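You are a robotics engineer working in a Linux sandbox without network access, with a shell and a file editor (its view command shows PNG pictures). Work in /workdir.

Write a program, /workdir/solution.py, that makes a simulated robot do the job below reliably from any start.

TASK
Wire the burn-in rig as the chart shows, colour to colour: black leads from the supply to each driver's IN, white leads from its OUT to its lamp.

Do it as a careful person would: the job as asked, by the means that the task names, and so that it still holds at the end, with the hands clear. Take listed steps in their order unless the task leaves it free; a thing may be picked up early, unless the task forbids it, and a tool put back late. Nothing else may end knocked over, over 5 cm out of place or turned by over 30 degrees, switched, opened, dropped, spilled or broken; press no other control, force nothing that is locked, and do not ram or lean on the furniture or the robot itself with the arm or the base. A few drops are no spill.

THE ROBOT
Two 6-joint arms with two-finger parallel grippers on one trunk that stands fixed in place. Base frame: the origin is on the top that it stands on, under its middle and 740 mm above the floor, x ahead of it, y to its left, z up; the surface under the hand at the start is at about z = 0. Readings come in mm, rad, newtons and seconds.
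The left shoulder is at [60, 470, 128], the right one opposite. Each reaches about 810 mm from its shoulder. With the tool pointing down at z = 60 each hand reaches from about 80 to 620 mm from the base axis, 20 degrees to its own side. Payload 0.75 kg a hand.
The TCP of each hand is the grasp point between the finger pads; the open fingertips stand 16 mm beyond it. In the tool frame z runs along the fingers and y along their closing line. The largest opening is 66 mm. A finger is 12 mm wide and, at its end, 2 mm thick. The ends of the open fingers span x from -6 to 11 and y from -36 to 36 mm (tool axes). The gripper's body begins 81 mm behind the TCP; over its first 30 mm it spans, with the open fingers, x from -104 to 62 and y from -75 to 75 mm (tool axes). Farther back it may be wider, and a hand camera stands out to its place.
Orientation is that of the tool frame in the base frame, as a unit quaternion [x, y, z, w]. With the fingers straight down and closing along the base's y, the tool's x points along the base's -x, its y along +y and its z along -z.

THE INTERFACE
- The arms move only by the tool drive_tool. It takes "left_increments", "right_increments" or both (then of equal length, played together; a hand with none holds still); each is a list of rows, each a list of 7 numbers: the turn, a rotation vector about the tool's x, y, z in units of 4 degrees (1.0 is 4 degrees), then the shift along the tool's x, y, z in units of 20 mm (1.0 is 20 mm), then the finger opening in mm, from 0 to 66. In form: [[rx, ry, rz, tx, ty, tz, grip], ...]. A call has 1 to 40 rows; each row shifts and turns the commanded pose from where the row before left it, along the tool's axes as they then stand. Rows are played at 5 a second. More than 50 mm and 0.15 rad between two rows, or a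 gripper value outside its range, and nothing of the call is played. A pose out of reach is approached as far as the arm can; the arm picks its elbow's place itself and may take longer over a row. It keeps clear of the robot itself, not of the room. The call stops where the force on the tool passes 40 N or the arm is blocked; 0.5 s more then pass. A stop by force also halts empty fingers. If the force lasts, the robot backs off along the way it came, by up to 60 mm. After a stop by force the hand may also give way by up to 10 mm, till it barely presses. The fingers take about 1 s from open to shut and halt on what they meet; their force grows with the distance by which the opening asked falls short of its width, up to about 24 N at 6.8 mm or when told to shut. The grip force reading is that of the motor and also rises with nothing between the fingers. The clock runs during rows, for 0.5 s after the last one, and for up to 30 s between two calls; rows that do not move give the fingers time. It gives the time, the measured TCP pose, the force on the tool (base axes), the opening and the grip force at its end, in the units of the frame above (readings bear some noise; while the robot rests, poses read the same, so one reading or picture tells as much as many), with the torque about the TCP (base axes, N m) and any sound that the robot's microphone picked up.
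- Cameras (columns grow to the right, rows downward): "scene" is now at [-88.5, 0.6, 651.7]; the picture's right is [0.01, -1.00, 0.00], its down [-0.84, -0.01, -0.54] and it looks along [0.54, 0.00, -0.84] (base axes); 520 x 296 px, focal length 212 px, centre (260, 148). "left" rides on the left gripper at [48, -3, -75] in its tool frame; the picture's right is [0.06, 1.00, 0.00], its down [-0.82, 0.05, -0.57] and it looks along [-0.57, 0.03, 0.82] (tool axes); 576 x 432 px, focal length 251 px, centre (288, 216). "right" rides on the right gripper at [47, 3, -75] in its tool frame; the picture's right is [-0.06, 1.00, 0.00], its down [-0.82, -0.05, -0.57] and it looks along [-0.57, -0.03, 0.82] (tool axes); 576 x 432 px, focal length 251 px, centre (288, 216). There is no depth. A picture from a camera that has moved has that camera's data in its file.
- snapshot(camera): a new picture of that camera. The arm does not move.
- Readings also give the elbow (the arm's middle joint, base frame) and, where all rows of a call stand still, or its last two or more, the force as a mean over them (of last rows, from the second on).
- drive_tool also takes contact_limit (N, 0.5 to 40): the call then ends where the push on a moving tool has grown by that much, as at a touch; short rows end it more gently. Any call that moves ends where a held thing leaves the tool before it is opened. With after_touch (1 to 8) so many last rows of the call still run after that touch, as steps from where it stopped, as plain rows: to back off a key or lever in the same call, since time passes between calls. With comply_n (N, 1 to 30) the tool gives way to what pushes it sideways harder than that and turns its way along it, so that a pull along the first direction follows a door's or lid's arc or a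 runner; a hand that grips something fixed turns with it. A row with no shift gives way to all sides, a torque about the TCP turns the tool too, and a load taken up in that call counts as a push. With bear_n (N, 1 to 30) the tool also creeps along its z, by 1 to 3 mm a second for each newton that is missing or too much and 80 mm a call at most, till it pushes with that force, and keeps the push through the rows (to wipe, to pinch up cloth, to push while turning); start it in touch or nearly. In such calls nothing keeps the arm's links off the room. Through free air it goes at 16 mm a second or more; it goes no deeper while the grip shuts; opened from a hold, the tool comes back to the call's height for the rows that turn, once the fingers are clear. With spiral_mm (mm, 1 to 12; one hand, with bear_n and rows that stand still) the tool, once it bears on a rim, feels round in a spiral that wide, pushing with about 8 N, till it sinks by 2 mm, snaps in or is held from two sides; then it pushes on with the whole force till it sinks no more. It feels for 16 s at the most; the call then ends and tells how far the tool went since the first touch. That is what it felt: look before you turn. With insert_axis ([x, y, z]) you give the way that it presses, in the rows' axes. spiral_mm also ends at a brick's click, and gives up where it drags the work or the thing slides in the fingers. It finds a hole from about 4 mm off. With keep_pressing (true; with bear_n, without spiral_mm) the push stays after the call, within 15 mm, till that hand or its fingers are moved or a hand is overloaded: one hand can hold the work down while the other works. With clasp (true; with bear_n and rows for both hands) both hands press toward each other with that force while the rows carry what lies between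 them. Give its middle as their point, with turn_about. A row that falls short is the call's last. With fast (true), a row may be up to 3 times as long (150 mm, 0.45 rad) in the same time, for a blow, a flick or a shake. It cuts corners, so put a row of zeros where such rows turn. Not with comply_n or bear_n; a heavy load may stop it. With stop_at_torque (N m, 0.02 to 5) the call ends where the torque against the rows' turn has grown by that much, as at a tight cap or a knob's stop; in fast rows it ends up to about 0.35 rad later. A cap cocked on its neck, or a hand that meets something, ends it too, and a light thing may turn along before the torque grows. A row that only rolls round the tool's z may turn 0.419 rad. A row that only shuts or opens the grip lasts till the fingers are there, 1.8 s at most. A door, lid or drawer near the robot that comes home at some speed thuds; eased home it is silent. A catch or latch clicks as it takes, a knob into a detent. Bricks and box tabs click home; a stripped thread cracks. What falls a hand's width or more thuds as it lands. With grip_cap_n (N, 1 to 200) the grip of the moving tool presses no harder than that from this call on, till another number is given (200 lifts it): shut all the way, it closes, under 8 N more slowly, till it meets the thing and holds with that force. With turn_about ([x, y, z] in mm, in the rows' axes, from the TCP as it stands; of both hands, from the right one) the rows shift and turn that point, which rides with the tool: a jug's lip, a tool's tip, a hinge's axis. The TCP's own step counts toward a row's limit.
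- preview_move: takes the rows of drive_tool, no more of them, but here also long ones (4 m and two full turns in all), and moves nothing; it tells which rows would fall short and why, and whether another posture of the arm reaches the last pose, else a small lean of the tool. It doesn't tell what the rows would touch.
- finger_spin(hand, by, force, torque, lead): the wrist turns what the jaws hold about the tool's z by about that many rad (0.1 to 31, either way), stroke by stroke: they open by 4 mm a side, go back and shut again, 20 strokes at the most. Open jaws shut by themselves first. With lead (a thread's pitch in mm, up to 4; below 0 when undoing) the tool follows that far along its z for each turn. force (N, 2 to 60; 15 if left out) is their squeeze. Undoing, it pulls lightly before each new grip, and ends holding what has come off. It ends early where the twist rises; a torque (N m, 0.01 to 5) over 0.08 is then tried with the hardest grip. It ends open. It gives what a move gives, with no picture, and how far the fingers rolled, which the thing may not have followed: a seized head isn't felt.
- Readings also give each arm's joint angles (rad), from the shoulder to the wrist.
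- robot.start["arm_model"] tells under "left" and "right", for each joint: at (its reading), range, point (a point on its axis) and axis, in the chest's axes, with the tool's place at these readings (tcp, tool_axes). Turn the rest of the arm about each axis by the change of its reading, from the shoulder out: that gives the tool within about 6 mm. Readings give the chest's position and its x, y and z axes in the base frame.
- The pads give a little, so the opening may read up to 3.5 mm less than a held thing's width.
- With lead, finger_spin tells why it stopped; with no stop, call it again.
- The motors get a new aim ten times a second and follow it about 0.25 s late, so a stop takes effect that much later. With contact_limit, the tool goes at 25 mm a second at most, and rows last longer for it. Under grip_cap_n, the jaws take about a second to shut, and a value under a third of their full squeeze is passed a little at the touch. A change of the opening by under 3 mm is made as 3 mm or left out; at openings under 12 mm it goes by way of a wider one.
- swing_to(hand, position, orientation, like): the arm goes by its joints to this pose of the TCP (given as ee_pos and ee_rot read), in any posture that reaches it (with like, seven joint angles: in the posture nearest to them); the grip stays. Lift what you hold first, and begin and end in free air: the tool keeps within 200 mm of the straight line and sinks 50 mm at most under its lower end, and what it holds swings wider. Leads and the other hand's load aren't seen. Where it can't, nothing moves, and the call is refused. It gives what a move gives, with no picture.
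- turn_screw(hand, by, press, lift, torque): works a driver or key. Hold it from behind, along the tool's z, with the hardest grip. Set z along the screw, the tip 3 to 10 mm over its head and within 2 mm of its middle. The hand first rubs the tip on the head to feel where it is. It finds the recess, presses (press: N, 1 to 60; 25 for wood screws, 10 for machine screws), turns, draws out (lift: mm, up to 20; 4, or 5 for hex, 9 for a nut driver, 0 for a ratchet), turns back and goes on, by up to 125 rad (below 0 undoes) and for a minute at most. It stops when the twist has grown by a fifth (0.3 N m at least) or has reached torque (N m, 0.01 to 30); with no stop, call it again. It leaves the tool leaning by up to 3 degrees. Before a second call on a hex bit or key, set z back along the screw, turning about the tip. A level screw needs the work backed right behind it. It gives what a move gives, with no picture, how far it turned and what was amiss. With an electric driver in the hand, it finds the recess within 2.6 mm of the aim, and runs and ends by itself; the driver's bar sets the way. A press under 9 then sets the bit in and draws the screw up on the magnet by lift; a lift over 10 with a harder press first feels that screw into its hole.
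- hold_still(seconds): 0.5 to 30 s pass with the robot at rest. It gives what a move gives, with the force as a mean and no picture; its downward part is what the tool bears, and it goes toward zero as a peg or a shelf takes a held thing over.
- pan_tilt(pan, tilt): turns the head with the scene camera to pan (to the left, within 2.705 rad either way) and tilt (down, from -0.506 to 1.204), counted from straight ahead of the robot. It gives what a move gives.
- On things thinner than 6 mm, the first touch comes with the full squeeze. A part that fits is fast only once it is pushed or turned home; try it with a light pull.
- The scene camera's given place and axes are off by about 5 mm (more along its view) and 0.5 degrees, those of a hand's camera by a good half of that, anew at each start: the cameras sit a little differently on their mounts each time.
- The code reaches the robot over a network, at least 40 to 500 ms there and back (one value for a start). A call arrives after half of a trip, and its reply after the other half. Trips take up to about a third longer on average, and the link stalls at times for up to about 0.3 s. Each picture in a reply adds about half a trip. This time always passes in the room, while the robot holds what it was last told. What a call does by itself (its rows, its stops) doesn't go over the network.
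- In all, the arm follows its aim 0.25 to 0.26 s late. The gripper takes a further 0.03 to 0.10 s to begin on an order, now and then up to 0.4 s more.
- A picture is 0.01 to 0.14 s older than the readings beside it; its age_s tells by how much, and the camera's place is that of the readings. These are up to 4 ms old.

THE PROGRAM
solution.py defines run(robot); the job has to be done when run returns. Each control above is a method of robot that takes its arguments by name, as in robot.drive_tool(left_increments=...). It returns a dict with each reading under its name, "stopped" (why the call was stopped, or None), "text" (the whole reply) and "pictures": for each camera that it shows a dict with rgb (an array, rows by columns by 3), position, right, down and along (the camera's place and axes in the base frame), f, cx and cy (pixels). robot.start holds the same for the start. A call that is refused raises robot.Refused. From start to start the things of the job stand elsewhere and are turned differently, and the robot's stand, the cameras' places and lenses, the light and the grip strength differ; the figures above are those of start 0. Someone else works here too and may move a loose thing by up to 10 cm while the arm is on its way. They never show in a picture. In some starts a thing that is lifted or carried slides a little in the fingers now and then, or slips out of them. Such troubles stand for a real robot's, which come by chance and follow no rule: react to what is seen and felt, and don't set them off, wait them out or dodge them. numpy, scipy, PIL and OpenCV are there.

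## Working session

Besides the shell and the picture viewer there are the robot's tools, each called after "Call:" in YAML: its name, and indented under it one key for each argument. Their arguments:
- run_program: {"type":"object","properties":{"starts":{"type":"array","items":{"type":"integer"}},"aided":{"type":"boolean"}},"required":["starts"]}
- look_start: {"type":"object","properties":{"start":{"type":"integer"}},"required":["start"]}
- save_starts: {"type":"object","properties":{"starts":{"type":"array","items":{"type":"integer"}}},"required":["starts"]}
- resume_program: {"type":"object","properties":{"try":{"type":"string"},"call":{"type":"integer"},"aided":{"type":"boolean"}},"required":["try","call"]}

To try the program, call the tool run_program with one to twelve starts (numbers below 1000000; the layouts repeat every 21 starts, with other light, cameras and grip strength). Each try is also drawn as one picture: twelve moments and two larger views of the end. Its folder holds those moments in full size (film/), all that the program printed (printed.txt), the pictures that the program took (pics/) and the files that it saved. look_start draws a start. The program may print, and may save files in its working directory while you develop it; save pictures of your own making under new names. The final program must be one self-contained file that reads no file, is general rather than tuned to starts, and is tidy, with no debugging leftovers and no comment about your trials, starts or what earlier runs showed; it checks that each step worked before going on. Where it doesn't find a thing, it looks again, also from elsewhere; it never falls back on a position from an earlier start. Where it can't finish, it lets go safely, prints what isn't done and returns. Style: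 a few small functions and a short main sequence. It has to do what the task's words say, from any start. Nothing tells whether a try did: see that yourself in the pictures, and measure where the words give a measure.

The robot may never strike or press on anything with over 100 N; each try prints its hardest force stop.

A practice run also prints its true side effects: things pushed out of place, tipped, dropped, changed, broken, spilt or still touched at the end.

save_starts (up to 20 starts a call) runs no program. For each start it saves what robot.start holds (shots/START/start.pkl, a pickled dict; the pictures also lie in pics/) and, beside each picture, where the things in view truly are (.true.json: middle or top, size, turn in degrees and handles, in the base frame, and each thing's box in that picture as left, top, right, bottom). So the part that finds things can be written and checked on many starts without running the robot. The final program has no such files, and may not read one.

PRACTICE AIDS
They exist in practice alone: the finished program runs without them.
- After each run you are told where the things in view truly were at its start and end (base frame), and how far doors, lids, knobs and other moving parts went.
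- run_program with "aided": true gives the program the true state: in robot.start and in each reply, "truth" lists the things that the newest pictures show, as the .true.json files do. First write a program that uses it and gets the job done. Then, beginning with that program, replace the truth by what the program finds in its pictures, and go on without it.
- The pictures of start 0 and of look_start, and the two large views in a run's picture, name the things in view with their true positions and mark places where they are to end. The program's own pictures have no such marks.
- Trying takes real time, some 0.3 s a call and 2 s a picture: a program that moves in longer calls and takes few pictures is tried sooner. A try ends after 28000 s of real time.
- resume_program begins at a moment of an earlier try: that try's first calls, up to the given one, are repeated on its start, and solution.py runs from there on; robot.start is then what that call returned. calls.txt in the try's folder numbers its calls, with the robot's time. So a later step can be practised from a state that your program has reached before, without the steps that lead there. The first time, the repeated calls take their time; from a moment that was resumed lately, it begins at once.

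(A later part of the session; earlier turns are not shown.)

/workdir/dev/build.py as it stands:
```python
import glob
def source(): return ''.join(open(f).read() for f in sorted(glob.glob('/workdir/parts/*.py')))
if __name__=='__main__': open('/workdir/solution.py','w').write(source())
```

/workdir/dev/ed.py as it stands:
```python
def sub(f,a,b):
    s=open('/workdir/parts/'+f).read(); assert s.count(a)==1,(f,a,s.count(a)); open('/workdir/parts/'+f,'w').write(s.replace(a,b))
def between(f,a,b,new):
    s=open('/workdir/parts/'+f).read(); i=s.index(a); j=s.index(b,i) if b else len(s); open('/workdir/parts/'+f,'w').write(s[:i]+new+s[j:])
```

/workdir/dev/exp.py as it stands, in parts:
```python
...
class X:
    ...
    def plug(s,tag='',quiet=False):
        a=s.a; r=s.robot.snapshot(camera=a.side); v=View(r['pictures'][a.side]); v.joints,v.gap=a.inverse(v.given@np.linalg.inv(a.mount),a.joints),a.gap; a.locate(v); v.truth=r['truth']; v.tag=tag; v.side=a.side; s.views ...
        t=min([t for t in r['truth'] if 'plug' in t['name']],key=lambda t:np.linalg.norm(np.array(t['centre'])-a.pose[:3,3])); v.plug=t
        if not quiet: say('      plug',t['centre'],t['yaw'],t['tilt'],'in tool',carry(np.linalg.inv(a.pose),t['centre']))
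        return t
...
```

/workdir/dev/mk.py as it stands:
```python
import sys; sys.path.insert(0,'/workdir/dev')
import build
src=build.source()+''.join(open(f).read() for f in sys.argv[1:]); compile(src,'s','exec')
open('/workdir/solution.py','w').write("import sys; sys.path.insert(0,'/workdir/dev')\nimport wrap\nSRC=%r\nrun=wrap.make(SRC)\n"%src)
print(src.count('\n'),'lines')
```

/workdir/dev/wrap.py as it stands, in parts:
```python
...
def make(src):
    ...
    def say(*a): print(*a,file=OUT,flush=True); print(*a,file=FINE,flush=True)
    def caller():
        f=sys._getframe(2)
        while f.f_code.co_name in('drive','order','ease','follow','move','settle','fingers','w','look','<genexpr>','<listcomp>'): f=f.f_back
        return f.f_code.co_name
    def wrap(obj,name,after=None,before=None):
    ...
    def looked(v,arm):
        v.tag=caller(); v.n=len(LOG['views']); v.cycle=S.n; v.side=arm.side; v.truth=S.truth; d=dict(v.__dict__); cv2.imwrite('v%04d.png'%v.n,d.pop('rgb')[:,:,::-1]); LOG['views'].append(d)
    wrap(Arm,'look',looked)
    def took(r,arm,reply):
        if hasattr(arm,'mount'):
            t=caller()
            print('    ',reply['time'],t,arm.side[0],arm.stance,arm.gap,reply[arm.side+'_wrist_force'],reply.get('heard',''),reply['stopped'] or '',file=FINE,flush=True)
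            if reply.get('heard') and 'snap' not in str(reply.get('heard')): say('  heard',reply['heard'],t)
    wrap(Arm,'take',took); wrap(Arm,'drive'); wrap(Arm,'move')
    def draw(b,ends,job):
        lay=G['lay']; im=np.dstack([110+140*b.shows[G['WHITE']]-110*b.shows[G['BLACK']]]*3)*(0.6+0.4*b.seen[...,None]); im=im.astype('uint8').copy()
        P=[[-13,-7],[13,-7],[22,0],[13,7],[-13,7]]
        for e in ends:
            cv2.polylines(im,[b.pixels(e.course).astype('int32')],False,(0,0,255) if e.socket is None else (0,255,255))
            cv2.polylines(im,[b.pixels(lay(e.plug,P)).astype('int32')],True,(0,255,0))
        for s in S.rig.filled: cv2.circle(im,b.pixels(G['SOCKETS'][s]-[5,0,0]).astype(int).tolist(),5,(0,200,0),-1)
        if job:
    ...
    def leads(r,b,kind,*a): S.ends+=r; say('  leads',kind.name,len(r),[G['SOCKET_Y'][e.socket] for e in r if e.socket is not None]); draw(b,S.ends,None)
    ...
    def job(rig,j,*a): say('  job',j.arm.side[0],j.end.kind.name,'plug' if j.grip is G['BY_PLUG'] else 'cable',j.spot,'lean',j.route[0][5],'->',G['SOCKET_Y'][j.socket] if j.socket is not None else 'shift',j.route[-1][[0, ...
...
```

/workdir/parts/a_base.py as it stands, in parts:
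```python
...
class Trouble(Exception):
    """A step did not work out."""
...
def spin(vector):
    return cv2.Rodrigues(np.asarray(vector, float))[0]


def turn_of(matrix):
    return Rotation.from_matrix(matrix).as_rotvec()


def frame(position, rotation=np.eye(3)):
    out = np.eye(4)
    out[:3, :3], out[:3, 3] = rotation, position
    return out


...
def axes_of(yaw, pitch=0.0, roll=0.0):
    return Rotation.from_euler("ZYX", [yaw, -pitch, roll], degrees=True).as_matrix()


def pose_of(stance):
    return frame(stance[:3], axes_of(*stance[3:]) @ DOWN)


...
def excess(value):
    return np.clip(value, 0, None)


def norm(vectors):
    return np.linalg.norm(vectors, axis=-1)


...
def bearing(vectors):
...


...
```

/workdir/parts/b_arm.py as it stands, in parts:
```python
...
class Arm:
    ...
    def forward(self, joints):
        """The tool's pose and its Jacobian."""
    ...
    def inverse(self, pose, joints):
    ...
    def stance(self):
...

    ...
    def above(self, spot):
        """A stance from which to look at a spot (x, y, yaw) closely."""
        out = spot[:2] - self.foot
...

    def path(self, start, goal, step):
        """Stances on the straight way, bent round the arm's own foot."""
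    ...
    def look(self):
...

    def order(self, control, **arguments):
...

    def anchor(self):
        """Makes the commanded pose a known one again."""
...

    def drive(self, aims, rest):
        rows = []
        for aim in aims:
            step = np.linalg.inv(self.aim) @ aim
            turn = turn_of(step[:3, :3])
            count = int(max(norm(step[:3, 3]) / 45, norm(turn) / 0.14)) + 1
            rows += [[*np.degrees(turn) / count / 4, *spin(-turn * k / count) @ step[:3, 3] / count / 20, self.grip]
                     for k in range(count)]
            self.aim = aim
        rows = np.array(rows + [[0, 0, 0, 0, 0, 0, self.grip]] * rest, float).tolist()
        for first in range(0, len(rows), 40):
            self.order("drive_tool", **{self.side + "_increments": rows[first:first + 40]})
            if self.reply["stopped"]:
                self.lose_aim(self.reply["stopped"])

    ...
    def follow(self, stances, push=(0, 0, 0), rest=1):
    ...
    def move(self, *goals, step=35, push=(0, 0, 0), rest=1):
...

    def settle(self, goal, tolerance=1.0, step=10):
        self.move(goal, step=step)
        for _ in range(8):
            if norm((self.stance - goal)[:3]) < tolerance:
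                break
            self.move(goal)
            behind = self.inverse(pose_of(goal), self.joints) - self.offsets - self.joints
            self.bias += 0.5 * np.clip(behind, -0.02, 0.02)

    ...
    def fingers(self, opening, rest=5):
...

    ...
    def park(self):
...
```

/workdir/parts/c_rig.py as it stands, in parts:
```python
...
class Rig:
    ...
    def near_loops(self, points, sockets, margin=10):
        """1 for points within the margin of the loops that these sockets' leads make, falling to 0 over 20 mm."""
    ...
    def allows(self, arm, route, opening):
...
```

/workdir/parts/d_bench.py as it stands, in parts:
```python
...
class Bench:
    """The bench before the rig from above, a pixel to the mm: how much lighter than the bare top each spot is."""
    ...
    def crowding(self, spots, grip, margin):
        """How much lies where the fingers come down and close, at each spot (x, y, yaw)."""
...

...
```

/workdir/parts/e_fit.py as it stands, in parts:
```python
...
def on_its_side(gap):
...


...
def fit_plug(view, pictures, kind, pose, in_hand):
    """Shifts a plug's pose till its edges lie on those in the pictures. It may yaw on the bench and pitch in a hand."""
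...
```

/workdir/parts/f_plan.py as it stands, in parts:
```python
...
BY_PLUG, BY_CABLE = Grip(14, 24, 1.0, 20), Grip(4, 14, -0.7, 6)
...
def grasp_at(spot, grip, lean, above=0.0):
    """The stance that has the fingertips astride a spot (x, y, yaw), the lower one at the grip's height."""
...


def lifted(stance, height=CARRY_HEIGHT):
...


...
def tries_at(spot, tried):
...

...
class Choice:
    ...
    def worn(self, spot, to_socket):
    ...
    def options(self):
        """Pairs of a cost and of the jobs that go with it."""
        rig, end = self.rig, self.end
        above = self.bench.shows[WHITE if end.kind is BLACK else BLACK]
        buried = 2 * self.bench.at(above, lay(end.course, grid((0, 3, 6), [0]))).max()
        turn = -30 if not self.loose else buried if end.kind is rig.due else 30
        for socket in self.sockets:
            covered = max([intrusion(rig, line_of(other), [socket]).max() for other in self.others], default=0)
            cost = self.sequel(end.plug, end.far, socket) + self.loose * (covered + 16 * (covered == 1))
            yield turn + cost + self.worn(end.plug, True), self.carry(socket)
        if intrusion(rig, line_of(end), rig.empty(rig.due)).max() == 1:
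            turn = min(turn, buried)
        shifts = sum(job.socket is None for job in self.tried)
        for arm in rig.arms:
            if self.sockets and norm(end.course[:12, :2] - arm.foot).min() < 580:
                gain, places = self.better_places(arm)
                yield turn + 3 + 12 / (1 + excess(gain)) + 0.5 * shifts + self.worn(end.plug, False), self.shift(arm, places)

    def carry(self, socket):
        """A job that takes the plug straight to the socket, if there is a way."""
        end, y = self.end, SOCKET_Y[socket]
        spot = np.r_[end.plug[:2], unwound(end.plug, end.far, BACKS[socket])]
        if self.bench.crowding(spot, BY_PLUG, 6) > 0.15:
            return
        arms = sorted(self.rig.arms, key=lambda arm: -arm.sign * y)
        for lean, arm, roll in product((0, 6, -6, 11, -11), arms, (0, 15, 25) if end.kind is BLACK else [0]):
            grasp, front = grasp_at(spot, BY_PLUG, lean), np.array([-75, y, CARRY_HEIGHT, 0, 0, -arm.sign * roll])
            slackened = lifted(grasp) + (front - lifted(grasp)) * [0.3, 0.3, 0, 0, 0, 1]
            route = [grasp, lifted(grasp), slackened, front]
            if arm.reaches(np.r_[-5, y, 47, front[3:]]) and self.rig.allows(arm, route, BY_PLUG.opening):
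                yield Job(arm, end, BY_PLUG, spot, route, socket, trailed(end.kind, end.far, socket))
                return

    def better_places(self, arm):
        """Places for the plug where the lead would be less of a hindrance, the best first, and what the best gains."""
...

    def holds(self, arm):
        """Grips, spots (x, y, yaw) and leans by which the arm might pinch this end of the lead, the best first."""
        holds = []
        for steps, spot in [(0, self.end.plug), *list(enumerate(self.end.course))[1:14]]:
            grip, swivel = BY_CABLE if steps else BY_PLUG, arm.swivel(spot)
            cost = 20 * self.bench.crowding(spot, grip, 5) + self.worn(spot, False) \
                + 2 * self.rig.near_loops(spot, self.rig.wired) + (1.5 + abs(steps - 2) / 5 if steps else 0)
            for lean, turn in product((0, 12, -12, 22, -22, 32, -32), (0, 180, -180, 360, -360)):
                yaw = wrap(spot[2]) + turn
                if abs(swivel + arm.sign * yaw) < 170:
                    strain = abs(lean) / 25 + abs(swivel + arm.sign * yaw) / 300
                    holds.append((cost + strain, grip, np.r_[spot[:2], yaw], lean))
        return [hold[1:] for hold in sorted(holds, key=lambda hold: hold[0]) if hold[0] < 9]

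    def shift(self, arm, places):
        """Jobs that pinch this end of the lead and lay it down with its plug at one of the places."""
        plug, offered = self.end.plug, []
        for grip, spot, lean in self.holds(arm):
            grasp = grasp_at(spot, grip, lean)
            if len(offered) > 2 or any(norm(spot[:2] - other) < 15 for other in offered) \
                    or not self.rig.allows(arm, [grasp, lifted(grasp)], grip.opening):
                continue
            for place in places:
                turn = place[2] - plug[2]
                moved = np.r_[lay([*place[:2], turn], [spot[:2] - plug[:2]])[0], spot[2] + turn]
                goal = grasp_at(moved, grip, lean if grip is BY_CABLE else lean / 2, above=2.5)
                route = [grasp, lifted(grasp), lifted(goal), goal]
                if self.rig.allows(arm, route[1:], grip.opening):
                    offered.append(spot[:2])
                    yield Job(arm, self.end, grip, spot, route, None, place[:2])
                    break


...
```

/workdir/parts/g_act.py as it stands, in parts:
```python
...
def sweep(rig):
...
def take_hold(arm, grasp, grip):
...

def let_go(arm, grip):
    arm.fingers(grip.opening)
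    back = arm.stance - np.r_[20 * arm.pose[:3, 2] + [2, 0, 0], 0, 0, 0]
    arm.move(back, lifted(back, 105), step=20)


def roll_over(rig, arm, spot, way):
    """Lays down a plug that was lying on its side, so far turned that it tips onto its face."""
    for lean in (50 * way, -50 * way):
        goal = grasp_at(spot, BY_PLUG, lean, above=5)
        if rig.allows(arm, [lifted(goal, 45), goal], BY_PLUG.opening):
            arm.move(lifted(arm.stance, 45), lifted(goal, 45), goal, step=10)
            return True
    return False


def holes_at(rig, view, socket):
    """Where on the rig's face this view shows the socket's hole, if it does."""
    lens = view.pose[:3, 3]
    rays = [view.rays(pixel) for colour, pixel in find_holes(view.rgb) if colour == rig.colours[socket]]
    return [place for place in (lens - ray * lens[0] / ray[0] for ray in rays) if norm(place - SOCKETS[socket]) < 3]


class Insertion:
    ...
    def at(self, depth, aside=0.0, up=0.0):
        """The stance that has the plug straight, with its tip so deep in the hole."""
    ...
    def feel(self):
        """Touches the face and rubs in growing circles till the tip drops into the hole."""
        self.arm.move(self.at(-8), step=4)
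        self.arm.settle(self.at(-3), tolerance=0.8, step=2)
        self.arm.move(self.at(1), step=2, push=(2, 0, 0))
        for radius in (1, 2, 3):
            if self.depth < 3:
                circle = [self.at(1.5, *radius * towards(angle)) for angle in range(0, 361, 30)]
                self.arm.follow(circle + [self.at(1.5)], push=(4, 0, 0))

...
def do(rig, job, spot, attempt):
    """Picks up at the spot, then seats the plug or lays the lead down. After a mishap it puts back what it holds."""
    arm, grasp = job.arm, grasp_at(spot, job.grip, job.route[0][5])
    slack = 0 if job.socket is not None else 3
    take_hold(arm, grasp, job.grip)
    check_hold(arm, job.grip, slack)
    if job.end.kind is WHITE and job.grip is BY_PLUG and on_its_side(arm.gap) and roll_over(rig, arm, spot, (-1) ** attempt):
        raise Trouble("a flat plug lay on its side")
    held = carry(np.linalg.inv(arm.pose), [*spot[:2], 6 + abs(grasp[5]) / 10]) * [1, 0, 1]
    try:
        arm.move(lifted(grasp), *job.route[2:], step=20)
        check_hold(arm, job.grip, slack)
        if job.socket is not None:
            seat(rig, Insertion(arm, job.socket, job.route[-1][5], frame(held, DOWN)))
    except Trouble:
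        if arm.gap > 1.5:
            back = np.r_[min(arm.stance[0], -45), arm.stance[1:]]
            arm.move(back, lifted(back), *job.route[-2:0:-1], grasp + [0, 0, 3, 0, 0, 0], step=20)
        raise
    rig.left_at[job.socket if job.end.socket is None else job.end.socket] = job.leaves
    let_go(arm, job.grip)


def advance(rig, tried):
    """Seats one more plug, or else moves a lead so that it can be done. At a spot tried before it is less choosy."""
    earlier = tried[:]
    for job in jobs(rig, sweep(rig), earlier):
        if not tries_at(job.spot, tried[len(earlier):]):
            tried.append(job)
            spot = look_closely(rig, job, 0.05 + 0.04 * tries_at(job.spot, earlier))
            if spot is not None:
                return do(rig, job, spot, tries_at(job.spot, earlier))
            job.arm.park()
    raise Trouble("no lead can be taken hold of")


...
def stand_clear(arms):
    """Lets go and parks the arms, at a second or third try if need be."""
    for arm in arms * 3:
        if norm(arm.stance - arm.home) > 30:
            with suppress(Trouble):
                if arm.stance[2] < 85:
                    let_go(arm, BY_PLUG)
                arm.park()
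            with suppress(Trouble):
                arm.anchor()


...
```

```bash
cd /workdir && cat > dev/x_roll.py <<'E'

def rows_to(arm, stances):
    rows, aim = [], arm.aim
    for st in stances:
        step = np.linalg.inv(aim) @ pose_of(st); aim = pose_of(st)
        rows.append([*np.degrees(turn_of(step[:3, :3])) / 4, *step[:3, 3] / 20, 24])
    return np.array(rows, float).tolist()

def wire(rig):
    arm = rig.arms[0]
    if rig.place[0] < 416:
        for st in ([-278, 26, 22, -96, 0, 50], [-150, 200, 22, -96, 0, 20]):
            st = np.array(st, float)
            r = arm.robot.preview_move(left_increments=rows_to(arm, [lifted(st, 100), st, lifted(st, 100)]))
            print({k: v for k, v in r.items() if k not in ("pictures",)})
        st = np.array([-278, 26, 22, -96, 0, 50.])
        arm.move(lifted(st, 100)); arm.move(st, step=10); print(arm.reply["text"][:500], [k for k in arm.reply]); arm.move(lifted(st, 120)); arm.anchor(); arm.park()
    bench = sweep(rig)
    spots = []
    for end in bench.leads(WHITE, {})[:8]:
        arm = rig.arms[int(end.plug[1] < 0)]
        spot = np.r_[end.plug[:2], wrap(end.plug[2])]
        if -235 < end.plug[0] < -120 and bench.crowding(spot, BY_PLUG, 6) < 0.02 and all(norm(end.far - s[1][:2]) > 5 for s in spots) \
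                and all(rig.allows(arm, [grasp_at(spot, BY_PLUG, l)], 24) for l in (0, 45, -45)):
            spots.append((arm, spot))
    for arm, spot in spots[:2]:
        for way in (1, 1, -1, 1, -1, -1, 0):
            arm.move(arm.above(spot), rest=3)
            view = arm.look()
            plugs = [p for _, p in Bench([view], rig).plugs(WHITE) if norm((p - spot)[:2]) < 40 and abs(wrap(p[2] - spot[2])) < 60]
            if not plugs:
                print("lost"); break
            pose = fit_plug(view, [view.rgb], WHITE, frame([*plugs[0][:2], 6], axes_of(plugs[0][2])), in_hand=False)
            new = np.r_[pose[:2, 3], wrap(bearing(pose[:2, 0]), spot[2])]
            moved = new - spot; spot = new
            try:
                take_hold(arm, grasp_at(spot, BY_PLUG, 0), BY_PLUG)
                print(arm.side, spot, "moved", moved, "gap", arm.gap, "roll", way, end=" ")
                let_go(arm, BY_PLUG)
                if way:
                    neck = np.r_[lay(spot, [[-24, 0]])[0], spot[2]]
                    take_hold(arm, grasp_at(neck, BY_CABLE, -42 * way, above=1.5), BY_CABLE)
                    print("neck", arm.gap, arm.stance[2], end=" ")
                    goal = grasp_at(neck, BY_CABLE, 42 * way, above=5)
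                    arm.move(lifted(arm.stance, 35), lifted(goal, 35), goal, step=10)
                    print(arm.gap, arm.stance[2])
                    let_go(arm, BY_CABLE)
                arm.grip = 66
            except Trouble as t:
                print(t); stand_clear(rig.arms)
        stand_clear(rig.arms)
    rig.filled = set(range(16))
E
python3 dev/mk.py dev/x_roll.py
```

```text
1129 lines
```

Call:
run_program:
  starts: [3,5]
  aided: true

```text
start 3: the program ran to its end; ended at 88 s after 59 calls; force stops 0; side effects: none; picture: runs/021_start3/film.png
truly, at the start (base frame, mm): black lead middle [331.0, 177.0, 3.0]; round plug middle [282.0, 326.0, 6.0], turned 18.0 degrees; round plug middle [378.0, 28.0, 6.0], turned -162.0 degrees; black lead middle [371.0, -197.0, 3.0]; round plug middle [360.0, -41.0, 6.0], turned 4.0 degrees; round plug middle [379.0, -353.0, 6.0], turned -176.0 degrees; black lead middle [366.0, 314.0, 4.0]; round plug middle [390.0, 467.0, 6.0], turned -3.0 degrees; round plug middle [317.0, 167.0, 6.0], turned 162.0 degrees; black lead middle [314.0, -150.0, 3.0]; round plug middle [318.0, 6.0, 6.0], turned -2.0 degrees; round plug middle [308.0, -306.0, 6.0], turned 178.0 degrees; white lead middle [176.0, 256.0, 3.0]; flat plug middle [193.0, 441.0, 6.0], turned -6.0 degrees; flat plug middle [155.0, 71.0, 6.0], turned 174.0 degrees; white lead middle [196.0, -128.0, 3.0]
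truly, at the end (base frame, mm): black lead middle [331.0, 177.0, 3.0]; round plug middle [282.0, 326.0, 6.0], turned 18.0 degrees; round plug middle [378.0, 28.0, 6.0], turned -162.0 degrees; black lead middle [371.0, -197.0, 3.0]; round plug middle [360.0, -41.0, 6.0], turned 4.0 degrees; round plug middle [379.0, -353.0, 6.0], turned -176.0 degrees; black lead middle [366.0, 314.0, 4.0]; round plug middle [390.0, 467.0, 6.0], turned -3.0 degrees; round plug middle [317.0, 167.0, 6.0], turned 162.0 degrees; black lead middle [314.0, -150.0, 3.0]; round plug middle [318.0, 6.0, 6.0], turned -2.0 degrees; round plug middle [308.0, -306.0, 6.0], turned 178.0 degrees; white lead middle [176.0, 256.0, 3.0]; flat plug middle [193.0, 441.0, 6.0], turned -6.0 degrees; white lead middle [196.0, -128.0, 3.0]; flat plug middle [196.0, 58.0, 6.0], turned 0.0 degrees
 6.0], 'size': [14.0, 12.0, 45.0], 'yaw': 4.0, 'tilt': 90, 'foot_top_z': [0.0, 12.0]}, {'name': 'round plug', 'centre': [379.0, -353.0, 6.0], 'size': [14.0, 12.0, 45.0], 'yaw': -176.0, 'tilt': 90, 'foot_top_z': [0.0, 12.0]}, {'name': 'black lead', 'centre': [366.0, 314.0, 4.0], 'corners': [[388.0, 446.0, 6.0], [388.0, 446.0, 6.0], [324.0, 187.0, 7.0], [324.0, 187.0, 7.0]], 'top_z': 7.0}, {'name': 'round plug', 'centre': [390.0, 467.0, 6.0], 'size': [14.0, 12.0, 45.0], 'yaw': -3.0, 'tilt': 90, 'foot_top_z': [0.0, 12.0]}, {'name': 'round plug', 'centre': [317.0, 167.0, 6.0], 'size': [14.0, 12.0, 45.0], 'yaw': 162.0, 'tilt': 89, 'foot_top_z': [0.0, 13.0]}, {'name': 'black lead', 'centre': [314.0, -150.0, 3.0], 'corners': [[317.0, -15.0, 6.0], [317.0, -15.0, 6.0], [309.0, -285.0, 6.0], [309.0, -285.0, 6.0]], 'top_z': 6.0}, {'name': 'round plug', 'centre': [318.0, 6.0, 6.0], 'size': [14.0, 12.0, 45.0], 'yaw': -2.0, 'tilt':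 90, 'foot_top_z': [0.0, 12.0]}, {'name': 'round plug', 'centre': [308.0, -306.0, 6.0], 'size': [14.0, 12.0, 45.0], 'yaw': 178.0, 'tilt': 90, 'foot_top_z': [0.0, 12.0]}, {'name': 'white lead', 'centre': [176.0, 256.0, 3.0], 'corners': [[191.0, 420.0, 6.0], [191.0, 420.0, 6.0], [158.0, 92.0, 6.0], [158.0, 92.0, 6.0]], 'top_z': 6.0}, {'name': 'flat plug', 'centre': [193.0, 441.0, 6.0], 'size': [14.0, 12.0, 44.0], 'yaw': -6.0, 'tilt': 90, 'foot_top_z': [0.0, 12.0]}, {'name': 'flat plug', 'centre': [155.0, 71.0, 6.0], 'size': [14.0, 12.0, 44.0], 'yaw': 174.0, 'tilt': 90, 'foot_top_z': [0.0, 12.0]}, {'name': 'white lead', 'centre': [196.0, -128.0, 3.0], 'corners': [[194.0, -293.0, 6.0], [195.0, 37.0, 6.0], [195.0, 37.0, 6.0], [194.0, -293.0, 6.0]], 'top_z': 6.0}]}
Stopping: the left arm did not get there: it fell short
Not done: no plug is in the green lamp's socket for the white lead, the red lamp's socket for the white lead, the green driver's socket for the white lead, the green driver's socket for the black lead, the red driver's socket for the white lead, the red driver's socket for the black lead, the red supply's socket for the black lead, the green supply's socket for the black lead, the blue supply's socket for the black lead, the yellow supply's socket for the black lead, the yellow driver's socket for the black lead, the yellow driver's socket for the white lead, the blue driver's socket for the black lead, the blue driver's socket for the white lead, the blue lamp's socket for the white lead, the yellow lamp's socket for the white lead

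start 5: the program ran to its end; ended at 604 s after 338 calls; force stops 0; side effects: none; picture: runs/021_start5/film.png
truly, at the start (base frame, mm): black lead middle [370.0, 287.0, 3.0]; round plug middle [374.0, 443.0, 6.0], turned -2.0 degrees; round plug middle [362.0, 131.0, 6.0], turned 178.0 degrees; black lead middle [280.0, -199.0, 4.0]; round plug middle [275.0, -43.0, 6.0], turned 3.0 degrees; round plug middle [280.0, -355.0, 6.0], turned -178.0 degrees; black lead middle [385.0, 143.0, 3.0]; round plug middle [389.0, 299.0, 6.0], turned -2.0 degrees; round plug middle [377.0, -13.0, 6.0], turned 178.0 degrees; black lead middle [357.0, -115.0, 3.0]; round plug middle [315.0, 35.0, 6.0], turned 15.0 degrees; round plug middle [397.0, -266.0, 6.0], turned -165.0 degrees; white lead middle [160.0, 255.0, 3.0]; flat plug middle [183.0, 439.0, 6.0], turned -8.0 degrees; flat plug middle [134.0, 71.0, 6.0], turned 172.0 degrees; white lead middle [124.0, -98.0, 3.0]
truly, at the end (base frame, mm): black lead middle [370.0, 287.0, 3.0]; round plug middle [374.0, 443.0, 6.0], turned -2.0 degrees; round plug middle [362.0, 131.0, 6.0], turned 178.0 degrees; black lead middle [280.0, -199.0, 4.0]; round plug middle [275.0, -43.0, 6.0], turned 3.0 degrees; round plug middle [280.0, -355.0, 6.0], turned -179.0 degrees; black lead middle [385.0, 143.0, 3.0]; round plug middle [389.0, 299.0, 6.0], turned -2.0 degrees; round plug middle [377.0, -13.0, 6.0], turned 178.0 degrees; black lead middle [357.0, -115.0, 3.0]; round plug middle [315.0, 35.0, 6.0], turned 15.0 degrees; round plug middle [397.0, -266.0, 6.0], turned -165.0 degrees; white lead middle [160.0, 255.0, 3.0]; flat plug middle [183.0, 439.0, 6.0], turned -8.0 degrees; flat plug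 middle [134.0, 71.0, 6.0], turned 172.0 degrees; white lead middle [124.0, -98.0, 3.0]
left [-172.4   75.9 -100.8] moved [ 0.1  1.3 -1. ] gap 12.7 roll 1 neck 0.0 17.733143978708014 0.0 18.83931287680997
left [-171.4   74.9 -100.8] moved [ 1. -1.  0.] gap 12.7 roll 1 neck 2.2 17.637869738749586 2.2 18.73898652346898
left [-173.7   75.5 -108. ] moved [-2.2  0.6 -7.2] gap 13.0 roll -1 neck 2.8 17.50636598567766 2.8 17.221303771873167
left [-174.4   76.5 -108.9] moved [-0.7  1.  -0.9] gap 12.7 roll 1 neck 0.0 17.510490629721986 0.0 20.375578899518928
left [-186.3   79.6 -117. ] moved [-11.9   3.   -8.1] gap 12.7 roll -1 neck 2.5 18.169275956130576 2.5 15.368841800782192
left [-185.7   83.  -118.2] moved [ 0.6  3.4 -1.2] gap 12.7 roll -1 neck 0.0 17.477537245486133 0.0 15.056011675973124
left [-176.6   76.  -115.1] moved [ 9.  -7.   3.1] gap 12.7 roll 0 right [-184.2 -143.1  104.2] moved [ 0.8 -1.5  0.5] gap 12.7 roll 1 neck 2.2 17.483467352407445 the right arm did not get there: stopped in row 12 (right hand): the held thing left the tool; the commanded pose is now the measured one
right [-187.1 -143.4  107.4] moved [-2.8 -0.3  3.1] gap 12.7 roll 1 neck 2.2 16.85053376412054 2.2 14.632084596875629
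right [-189.2 -147.4  110.7] moved [-2.1 -4.   3.3] gap 12.7 roll -1 neck 0.0 17.8004493055883 0.0 19.32800482926524
right [-188.2 -147.   108.8] moved [ 1.   0.4 -2. ] gap 12.7 roll 1 neck 2.2 17.55188643093686 the right arm did not get there: stopped in row 18 (right hand): the held thing left the tool; the commanded pose is now the measured one
right [-196.6 -152.5  114.6] moved [-8.4 -5.4  5.8] gap 12.7 roll -1 neck 2.5 17.17614943826085 2.2 17.764610187610742
right [-200.8 -152.1  120.7] moved [-4.2  0.4  6.1] gap 12.7 roll -1 neck 0.0 17.363421812937673 0.0 19.358474374643265
right [-204.8 -153.1  122.2] moved [-4.  -1.   1.5] gap 13.0 roll 0 All eight leads are plugged in.
```

```bash
cd /workdir && grep -v "leads" runs/019_start3/detail.txt | awk '/== cycle 17 /,/== cycle 22 /' | cut -c1-140; echo; grep -v "leads" runs/019_start5/detail.txt | awk '/== cycle 28 /,/== cycle 33 /' | cut -c1-140; echo;  grep -v "leads" runs/019_start0/detail.txt | awk '/== cycle 17 /,/== cycle 20 /' | cut -c1-140; head -c 1500 runs/021_start3/printed.txt | cut -c1-700
```

```text
== cycle 17 filled 12 t 1569.1 call 1088 real 849
  job l white cable [-46.6 158.  -72. ] lean 0.0 -> shift [-151.1   62.9  -89.5    0. ]
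   close [-1.  -0.3  0. ]
   held 1.7 off [ 1.3  1.9  3.3 -0.2  0.3 -0.2]
== cycle 18 filled 12 t 1714.2 call 1131 real 881
  job l white plug [-129.3  367.5   99.5] lean 0.0 -> 319 [-75 319   0   0]
   close [0.3 0.4 0.6]
   held 12.8 off [-0.2 -1.2  0.6  0.5  0.1 -0.2]
   in hand [-3.1 -0.  11.7] -> [-1.3  0.2 11.4] pitch 1 gap 12.8 hole [ 0.  -0.   0.8]
   felt 1.6
   press True 9.4 [2.6, 0.4, -1.6]
== cycle 19 filled 13 t 1806.2 call 1190 real 931
  job l white plug [-149.6   23.8  -58. ] lean 0.0 -> 159 [-75 159   0   0]
   close [-1.3 -0.4  3.8]
   held 11.0 off [ 1.3 -1.5  1.4  0.   0.5  0. ]
   in hand [ 0.1 -0.  12.4] -> [-5.3  0.1 13.3] pitch -7 gap 11.0 hole [0. 0. 0.]
   felt 3.7
   press False 4.7 [3.1, -2.9, -1.0]
  TROUBLE in line_up : a plug sits askew in the fingers
== cycle 20 filled 13 t 1909.1 call 1260 real 989
  job l white plug [-150.8   31.5  -66. ] lean 0.0 -> 159 [-75 159   0   0]
   close None
  job l white cable [-164.4   70.9  -83. ] lean 0.0 -> shift [-183.4   85.5 -140.3    0. ]
   close None
  job l white cable [-160.1   90.3 -109. ] lean 0.0 -> shift [-164.4   91.6 -166.3    0. ]
   close [-0.2  0.1  0. ]
   held 0.6 off [ 0.1  0.8  3.3 -0.1 -0.4  0. ]
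== cycle 21 filled 13 t 1990.7 call 1308 real 1025
  job l white plug [-172.7   41.8  -73. ] lean 0.0 -> 159 [-75 159   0   0]
   close [-0.4  0.7  1.2]
   held 11.0 off [ 0.2 -0.3  1.1  0.1  0.2  0.1]
   in hand [-1.6 -0.  12.1] -> [-1.9  1.1 10.3] pitch -2 gap 11.0 hole [0. 0. 0.]
   felt 0.5
   press False 0.5 [1.7, -2.5, 1.4]
   in hand [-1.9  1.1 10.3] -> [-1.  -0.6  9.1] pitch -0 gap 11.0 hole [0.  0.1 0.7]
   felt -0.5
   press False -0.4 [4.2, -5.0, 1.3]
  TROUBLE in seat : the plug does not go into the red driver's socket for the white lead
== cycle 22 filled 13 t 2124.1 call 1392 real 1105

== cycle 28 filled 13 t 2515.8 call 1559 real 1251
  job r white plug [-372.2 -323.7  204.7] lean 0.0 -> -249 [ -75 -249    0    0]
   close [4.5 0.1 0.9]
   held 12.7 off [-0.5 -1.1  0.3 -0.1  0.1 -0.4]
   in hand [-1.  -0.  11.3] -> [-0.7 -0.2  9.8] pitch 1 gap 13.0 hole [ 0.   0.3 -0.3]
   felt 1.9
   press True 8.2 [4.3, 4.2, 0.9]
== cycle 29 filled 14 t 2587.7 call 1619 real 1308
  job l white cable [-247.4  296.2  -97.5] lean 0.0 -> shift [-181.5  360.9 -106.8    0. ]
   close [ 0.5 -0.1  0. ]
   held 2.2 off [-0.1 -0.6  0.8  0.  -0.  -0.2]
== cycle 30 filled 14 t 2750.7 call 1669 real 1340
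  job l white cable [-187.6  407.2  -58.7] lean 0.0 -> shift [-163.5  403.7 -110.9    0. ]
   close [-0.4 -0.3  0. ]
   held 1.6 off [ 0.6 -0.2  1.4  0.2  0.2  0.5]
== cycle 31 filled 14 t 2819.1 call 1711 real 1371
  job l white plug [-146.3  440.8   70.4] lean 0.0 -> 403 [-75 403   0   0]
   close [-1.9  1.2  0.8]
   held 10.8 off [-0.3  0.2 -0.4 -0.   0.  -0.4]
   in hand [-1.9 -0.  10.6] -> [-1.7  0.3  9.1] pitch -2 gap 10.8 hole [ 0.  -0.1 -0.6]
   felt 1.1
   press False 1.2 [3.7, -1.0, 3.8]
  TROUBLE in line_up : a plug sits askew in the fingers
== cycle 32 filled 14 t 2934.9 call 1781 real 1435
  job l white plug [-144.3  443.8   53.1] lean 0.0 -> 403 [-75 403   0   0]
   close [-1.9  1.1  0.6]
   held 10.8 off [-0.3  0.   0.7  0.1  0.2 -0.4]
   in hand [-2.1 -0.  11.7] -> [-1.8  0.5 10.2] pitch -1 gap 10.8 hole [0. 0. 0.]
   felt 0.3
   press False 0.7 [4.9, -0.6, 1.8]
   in hand [-1.8  0.5 10.2] -> [-1.1  0.3  9. ] pitch -2 gap 10.8 hole [0. 0. 0.]
   felt -0.1
   press False -0.0 [5.5, -0.5, -1.3]
  TROUBLE in seat : the plug does not go into the green lamp's socket for the white lead
== cycle 33 filled 14 t 3073.4 call 1865 real 1507

== cycle 17 filled 12 t 1599.7 call 1038 real 839
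  job r white cable [ -73.8 -146.1   70. ] lean 0.0 -> shift [-146.5 -111.3   89.3    0. ]
   close [ 0.2 -0.1  0. ]
   held 2.9 off [-0.4  0.2 -0.2 -0.1  0.   0.1]
  heard pop let_go
   inspected 11
== cycle 18 filled 11 t 1782.9 call 1109 real 890
  job r black plug [ -44.6 -205.3  -26.4] lean 0.0 -> -207 [ -75 -207    0    0]
   close [-2.1 -1.  -0.1]
   held 13.1 off [ 1.  -0.8 -0.6 -0.   0.4 -0.2]
   in hand [-0.7  0.  10.5] -> [ 0.4 -0.9 10.2] pitch 1 gap 13.1 hole [ 0.  -0.2 -0.4]
   felt 3.0
   press True 9.1 [-0.5, -0.3, -3.5]
== cycle 19 filled 12 t 1822.7 call 1171 real 940
  job r white plug [-133.8 -396.5 -102.7] lean 0.0 -> -403 [ -75 -403    0    0]
   close [-2.5 -2.5 -0.6]
   held 10.9 off [-0.8  0.2  0.   0.1  0.  -0. ]
   in hand [-2.  0. 11.] -> [-5.7 -0.8 18.8] pitch -13 gap 10.9 hole [ 0.   0.  -0.6]
   felt 3.1
   press False 5.7 [-2.1, 1.5, -0.5]
   in hand [-5.7 -0.8 18.8] -> [-5.4 -0.8 19.2] pitch -13 gap 10.9 hole [0.  0.1 0.1]
   felt 3.3
   press False 5.5 [3.6, 2.2, 0.5]
  TROUBLE in seat : the plug does not go into the yellow lamp's socket for the white lead
== cycle 20 filled 12 t 1923.8 call 1259 real 1019
{'stopped': None, 'text': "left hand would fall short: row 2 (row 2: the arm would meet the robot's body; short by 29.0 mm and 0.0 rad; another posture of the arm reaches the last pose)", 'left hand would fall short': "row 2 (row 2: the arm would meet the robot's body; short by 29.0 mm and 0.0 rad; another posture of the arm reaches the last pose)", 'truth': [{'name': 'black lead', 'centre': [331.0, 177.0, 3.0], 'corners': [[371.0, 48.0, 6.0], [288.0, 305.0, 6.0], [288.0, 305.0, 6.0], [371.0, 48.0, 6.0]], 'top_z': 6.0}, {'name': 'round plug', 'centre': [282.0, 326.0, 6.0], 'size': [14.0, 12.0, 45.0], 'yaw': 18.0, 'tilt': 90, 'foot_top_z':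 [0.0, 12.0]}, {'name': 'round plug', 'centre': [378.0
```

```bash
cd /workdir && sed -n 2p runs/021_start3/printed.txt | cut -c1-300; tail -8 runs/021_start3/calls.txt | cut -c1-500; tail -9 runs/021_start3/fine.txt | cut -c1-150
```

```text
{'stopped': None, 'text': 'every row is in reach', 'every row is in reach': '', 'truth': [{'name': 'black lead', 'centre': [331.0, 177.0, 3.0], 'corners': [[371.0, 48.0, 6.0], [288.0, 305.0, 6.0], [288.0, 305.0, 6.0], [371.0, 48.0, 6.0]], 'top_z': 6.0}, {'name': 'round plug', 'centre': [282.0, 326.0
50 79.5 s drive_tool
51 81.7 s drive_tool
52 82.5 s drive_tool
53 83.3 s swing_to
54 84.9 s drive_tool
55 85.7 s drive_tool
56 87.3 s drive_tool
57 88.1 s drive_tool
  TROUBLE in move : the left arm did not get there: it fell short
     83.3 anchor l [-278.1   27.2   57.9  -96.4   -0.3   49.7] 24.4 [-0.4, 0.4, 2.2]  
     84.9 let_go l [-278.1   27.4   57.6  -96.4   -0.3   49.7] 24.4 [-0.4, 0.7, 2.8]  
     85.7 let_go l [-278.1   27.5   57.4  -96.5   -0.4   49.6] 24.4 [0.0, 0.6, 3.2]  
  TROUBLE in move : the left arm did not get there: it fell short
     87.3 let_go l [-278.2   27.6   57.   -96.6   -0.4   49.6] 24.4 [0.2, 0.1, 2.8]  
     88.1 let_go l [-278.1   27.7   56.9  -96.6   -0.4   49.6] 24.4 [0.1, 0.4, 2.7]  
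  TROUBLE in move : the left arm did not get there: it fell short
end real 38 cpu 7
```

```bash
cd /workdir && python3 - <<'E'
import sys; sys.path.insert(0,'dev')
from ed import *
between('b_arm.py','    def drive(self','    def settle','''    def aims(self, stances, push=(0, 0, 0)):
        """The poses to command so that the hand passes through these stances, pushing with that force."""
        joints, lead, aims = self.joints + self.offsets, np.zeros(6), []
        for stance in stances:
            before, joints = joints, self.inverse(pose_of(stance), joints)
            lead = np.clip(lead + (joints - before) / np.radians(0.1), -1, 1)
            give = push @ self.forward(joints)[1][:3] / self.STIFFNESS
            aims.append(self.forward(joints - self.offsets + self.bias + lead * self.FRICTION + give)[0])
        return aims

    def rows(self, aims, scale=1):
        rows = []
        for before, aim in zip([self.aim, *aims], aims):
            step = np.linalg.inv(before) @ aim
            turn = turn_of(step[:3, :3])
            count = int(max(norm(step[:3, 3]) / 45, norm(turn) / 0.14) / scale) + 1
            rows += [[*np.degrees(turn) / count / 4, *spin(-turn * k / count) @ step[:3, 3] / count / 20, self.grip]
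                     for k in range(count)]
        return np.reshape(rows, (-1, 7)).tolist()

    def drive(self, aims, rest=1):
        rows = self.rows(aims) + [[0, 0, 0, 0, 0, 0, self.grip]] * rest
        self.aim = [self.aim, *aims][-1]
        for first in range(0, len(rows), 40):
            self.order("drive_tool", **{self.side + "_increments": rows[first:first + 40]})
            if self.reply["stopped"] or "short" in self.reply["text"]:
                self.aim, self.bias = self.forward(self.joints)[0], np.zeros(6)
                raise Trouble(f"the {self.side} arm did not get there: {self.reply['stopped'] or 'it fell short'}")

    def way(self, goals, step):
        return np.vstack([self.path(*leg, step) for leg in zip([self.stance, *goals], goals)])

    def gets_through(self, *goals):
        """Whether the robot itself finds this way within reach and clear of its own body."""
        try:
            rows = self.rows(self.aims(self.way(goals, 160)), scale=6)
            return "short" not in self.robot.preview_move(**{self.side + "_increments": rows})["text"]
        except (Trouble, self.robot.Refused):
            return False

    def move(self, *goals, step=35, push=(0, 0, 0), rest=1):
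        self.drive(self.aims(self.way(goals, step), push), rest)
        if norm(self.stance - goals[-1]) > 30:
            raise Trouble(f"the {self.side} arm is held up")

''')
sub('g_act.py',"self.arm.follow(circle + [self.at(1.5)], push=(4, 0, 0))","self.arm.drive(self.arm.aims(circle + [self.at(1.5)], push=(4, 0, 0)))")
between('g_act.py','def roll_over','def holes_at','''def roll_over(rig, arm, spot, attempt):
    """Lays down a plug that was lying on its side, so far turned that it tips onto its face."""
    for lean in np.array([50, -50]) * (-1) ** attempt:
        goal = grasp_at(spot, BY_PLUG, lean, above=5 + 4 * attempt)
        route = [lifted(arm.stance, 50), lifted(goal, 50), goal]
        if rig.allows(arm, route[1:], BY_PLUG.opening) and arm.gets_through(*route):
            arm.move(*route, step=10)
            break
    let_go(arm, BY_PLUG)


''')
sub('g_act.py','''on_its_side(arm.gap) and roll_over(rig, arm, spot, (-1) ** attempt):
''','''on_its_side(arm.gap):
        roll_over(rig, arm, spot, attempt)
''')
between('g_act.py','def let_go','def roll_over','''def let_go(arm, grip):
    arm.fingers(grip.opening)
    back = arm.stance - np.r_[15 * arm.pose[:3, 2] + [2, 0, 0], 0, 0, 0]
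    arm.move(back, lifted(back, 105), step=20)


''')
sub('g_act.py','''                if arm.stance[2] < 85:
                    let_go(arm, BY_PLUG)
''','''                if arm.stance[2] < 85:
                    arm.fingers(BY_PLUG.opening)
                    arm.move(lifted(arm.stance, 105), step=20)
''')
sub('g_act.py',"        if not tries_at(job.spot, tried[len(earlier):]):\n","        if not tries_at(job.spot, tried[len(earlier):]) and job.arm.gets_through(job.arm.above(job.spot), *job.route):\n")
between('f_plan.py','''        shifts = sum(job.socket''','    def carry','''        shifts = sum(job.socket is None for job in self.tried)
        for arm in rig.arms:
            if self.sockets and norm(end.course[:12, :2] - arm.foot).min() < 580:
                gain, places = self.better_places(arm)
                cost = turn + 3 + 12 / (1 + excess(gain)) + 0.5 * shifts + self.worn(end.plug, False)
                yield cost, self.shift(arm, BY_PLUG, [end.plug], places)
                yield cost + (4 if end.kind is WHITE else 1), self.shift(arm, BY_CABLE, end.course[1:14], places)

''')
between('f_plan.py','    def holds','            grasp = grasp_at(spot, grip, lean)\n            if len(offered)','''    def holds(self, arm, grip, spots):
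        """Spots (x, y, yaw) and leans at which the arm might pinch the lead, the best first."""
        holds = []
        for steps, spot in enumerate(spots):
            crowding, swivel = self.bench.crowding(spot, grip, 6), arm.swivel(spot)
            cost = 20 * crowding + steps / 5 + self.worn(spot, False) + 2 * self.rig.near_loops(spot, self.rig.wired)
            for lean, turn in product((0, 12, -12, 22, -22, 32, -32), (0, 180, -180, 360, -360)):
                yaw = wrap(spot[2]) + turn
                if crowding < 0.2 and abs(swivel + arm.sign * yaw) < 170:
                    holds.append((cost + abs(lean) / 25 + abs(swivel + arm.sign * yaw) / 300, np.r_[spot[:2], yaw], lean))
        return [hold[1:] for hold in sorted(holds, key=lambda hold: hold[0])]

    def shift(self, arm, grip, spots, places):
        """Jobs that pinch the lead at one of the spots and lay it down with its plug at one of the places."""
        plug, offered = self.end.plug, []
        for spot, lean in self.holds(arm, grip, spots):
''')
sub('f_plan.py',"len(offered) > 2 or","len(offered) > 1 or")
s=open('dev/wrap.py').read()
s=s.replace("in('drive','order',","in('drive','order','aims',").replace("            if reply.get('heard') and","            if 'short' in reply['text']: say('  SHORT',reply['text'][:300])\n            if reply.get('heard') and")
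s=s.replace("wrap(Arm,'drive');","wrap(Arm,'drive'); wrap(Arm,'gets_through',lambda r,arm,*g:r or say('  no way',arm.side[0],g[1],g[-1]));")
open('dev/wrap.py','w').write(s)
E
cat > dev/x_short.py <<'E'

def wire(rig):
    arm = rig.arms[0]
    st = np.array([-278, 26, 22, -96, 0, 50.])
    print(arm.gets_through(lifted(st, 100), st), arm.gets_through(lifted(st, 100)))
    try:
        arm.move(lifted(st, 100)); arm.move(st, step=10)
    except Trouble as t:
        print(t)
    print(arm.reply["text"][:300], [k for k in arm.reply])
    stand_clear(rig.arms)
    print(arm.stance)
    rig.filled = set(range(16))
E
python3 dev/mk.py dev/x_short.py
```

```text
1104 lines
```

Call:
run_program:
  starts: [3]

```text
start 3: the program ran to its end; ended at 88 s after 54 calls; force stops 0; side effects: none; picture: runs/022_start3/film.png
truly, at the start (base frame, mm): black lead middle [331.0, 177.0, 3.0]; round plug middle [282.0, 326.0, 6.0], turned 18.0 degrees; round plug middle [378.0, 28.0, 6.0], turned -162.0 degrees; black lead middle [371.0, -197.0, 3.0]; round plug middle [360.0, -41.0, 6.0], turned 4.0 degrees; round plug middle [379.0, -353.0, 6.0], turned -176.0 degrees; black lead middle [366.0, 314.0, 4.0]; round plug middle [390.0, 467.0, 6.0], turned -3.0 degrees; round plug middle [317.0, 167.0, 6.0], turned 162.0 degrees; black lead middle [314.0, -150.0, 3.0]; round plug middle [318.0, 6.0, 6.0], turned -2.0 degrees; round plug middle [308.0, -306.0, 6.0], turned 178.0 degrees; white lead middle [176.0, 256.0, 3.0]; flat plug middle [193.0, 441.0, 6.0], turned -6.0 degrees; flat plug middle [155.0, 71.0, 6.0], turned 174.0 degrees; white lead middle [196.0, -128.0, 3.0]
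truly, at the end (base frame, mm): black lead middle [331.0, 177.0, 3.0]; round plug middle [282.0, 326.0, 6.0], turned 18.0 degrees; round plug middle [378.0, 28.0, 6.0], turned -162.0 degrees; black lead middle [371.0, -197.0, 3.0]; round plug middle [360.0, -41.0, 6.0], turned 4.0 degrees; round plug middle [379.0, -353.0, 6.0], turned -176.0 degrees; black lead middle [366.0, 314.0, 4.0]; round plug middle [390.0, 467.0, 6.0], turned -3.0 degrees; round plug middle [317.0, 167.0, 6.0], turned 162.0 degrees; black lead middle [314.0, -150.0, 3.0]; round plug middle [318.0, 6.0, 6.0], turned -2.0 degrees; round plug middle [308.0, -306.0, 6.0], turned 178.0 degrees; white lead middle [176.0, 256.0, 3.0]; flat plug middle [193.0, 441.0, 6.0], turned -6.0 degrees; flat plug middle [155.0, 71.0, 6.0], turned 174.0 degrees; white lead middle [196.0, -128.0, 3.0]
False True
the left arm did not get there: it fell short
time: 79.7
left_ee_pos: [133.4, 74.6, 52.3]
left_ee_rot: [0.682, 0.609, 0.274, 0.297]
left_wrist_force: [-0.2, -3.0, 2.4]
left_ft_torque: [0.1, -0.11, 0.18]
left_finger_gap: 66.1
left_finger_force: 0.2
left_joint angles: [1.761, 0.37, 0.0, 1.929, -0.929, 1.164, 0.609]
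left_elbow: [29.0, 309.0, 386.0 ['stopped', 'text', 'time', 'left_ee_pos', 'left_ee_rot', 'left_wrist_force', 'left_ft_torque', 'left_finger_gap', 'left_finger_force', 'left_joint angles', 'left_elbow', 'left hand out of reach, approached as far as the arm can', 'right_ee_pos', 'right_ee_rot', 'right_wrist_force', 'right_ft_torque', 'right_finger_gap', 'right_finger_force', 'right_joint angles', 'right_elbow', "left joints allow a turn about the tool's z of", 'chest position', 'chest axes', 'head pan, tilt', 'pictures']
[-161.2  368.1  295.4   -0.6   -0.5   -0.2]
All eight leads are plugged in.
```

```bash
cd /workdir && python3 dev/mk.py
```

```text
1091 lines
```

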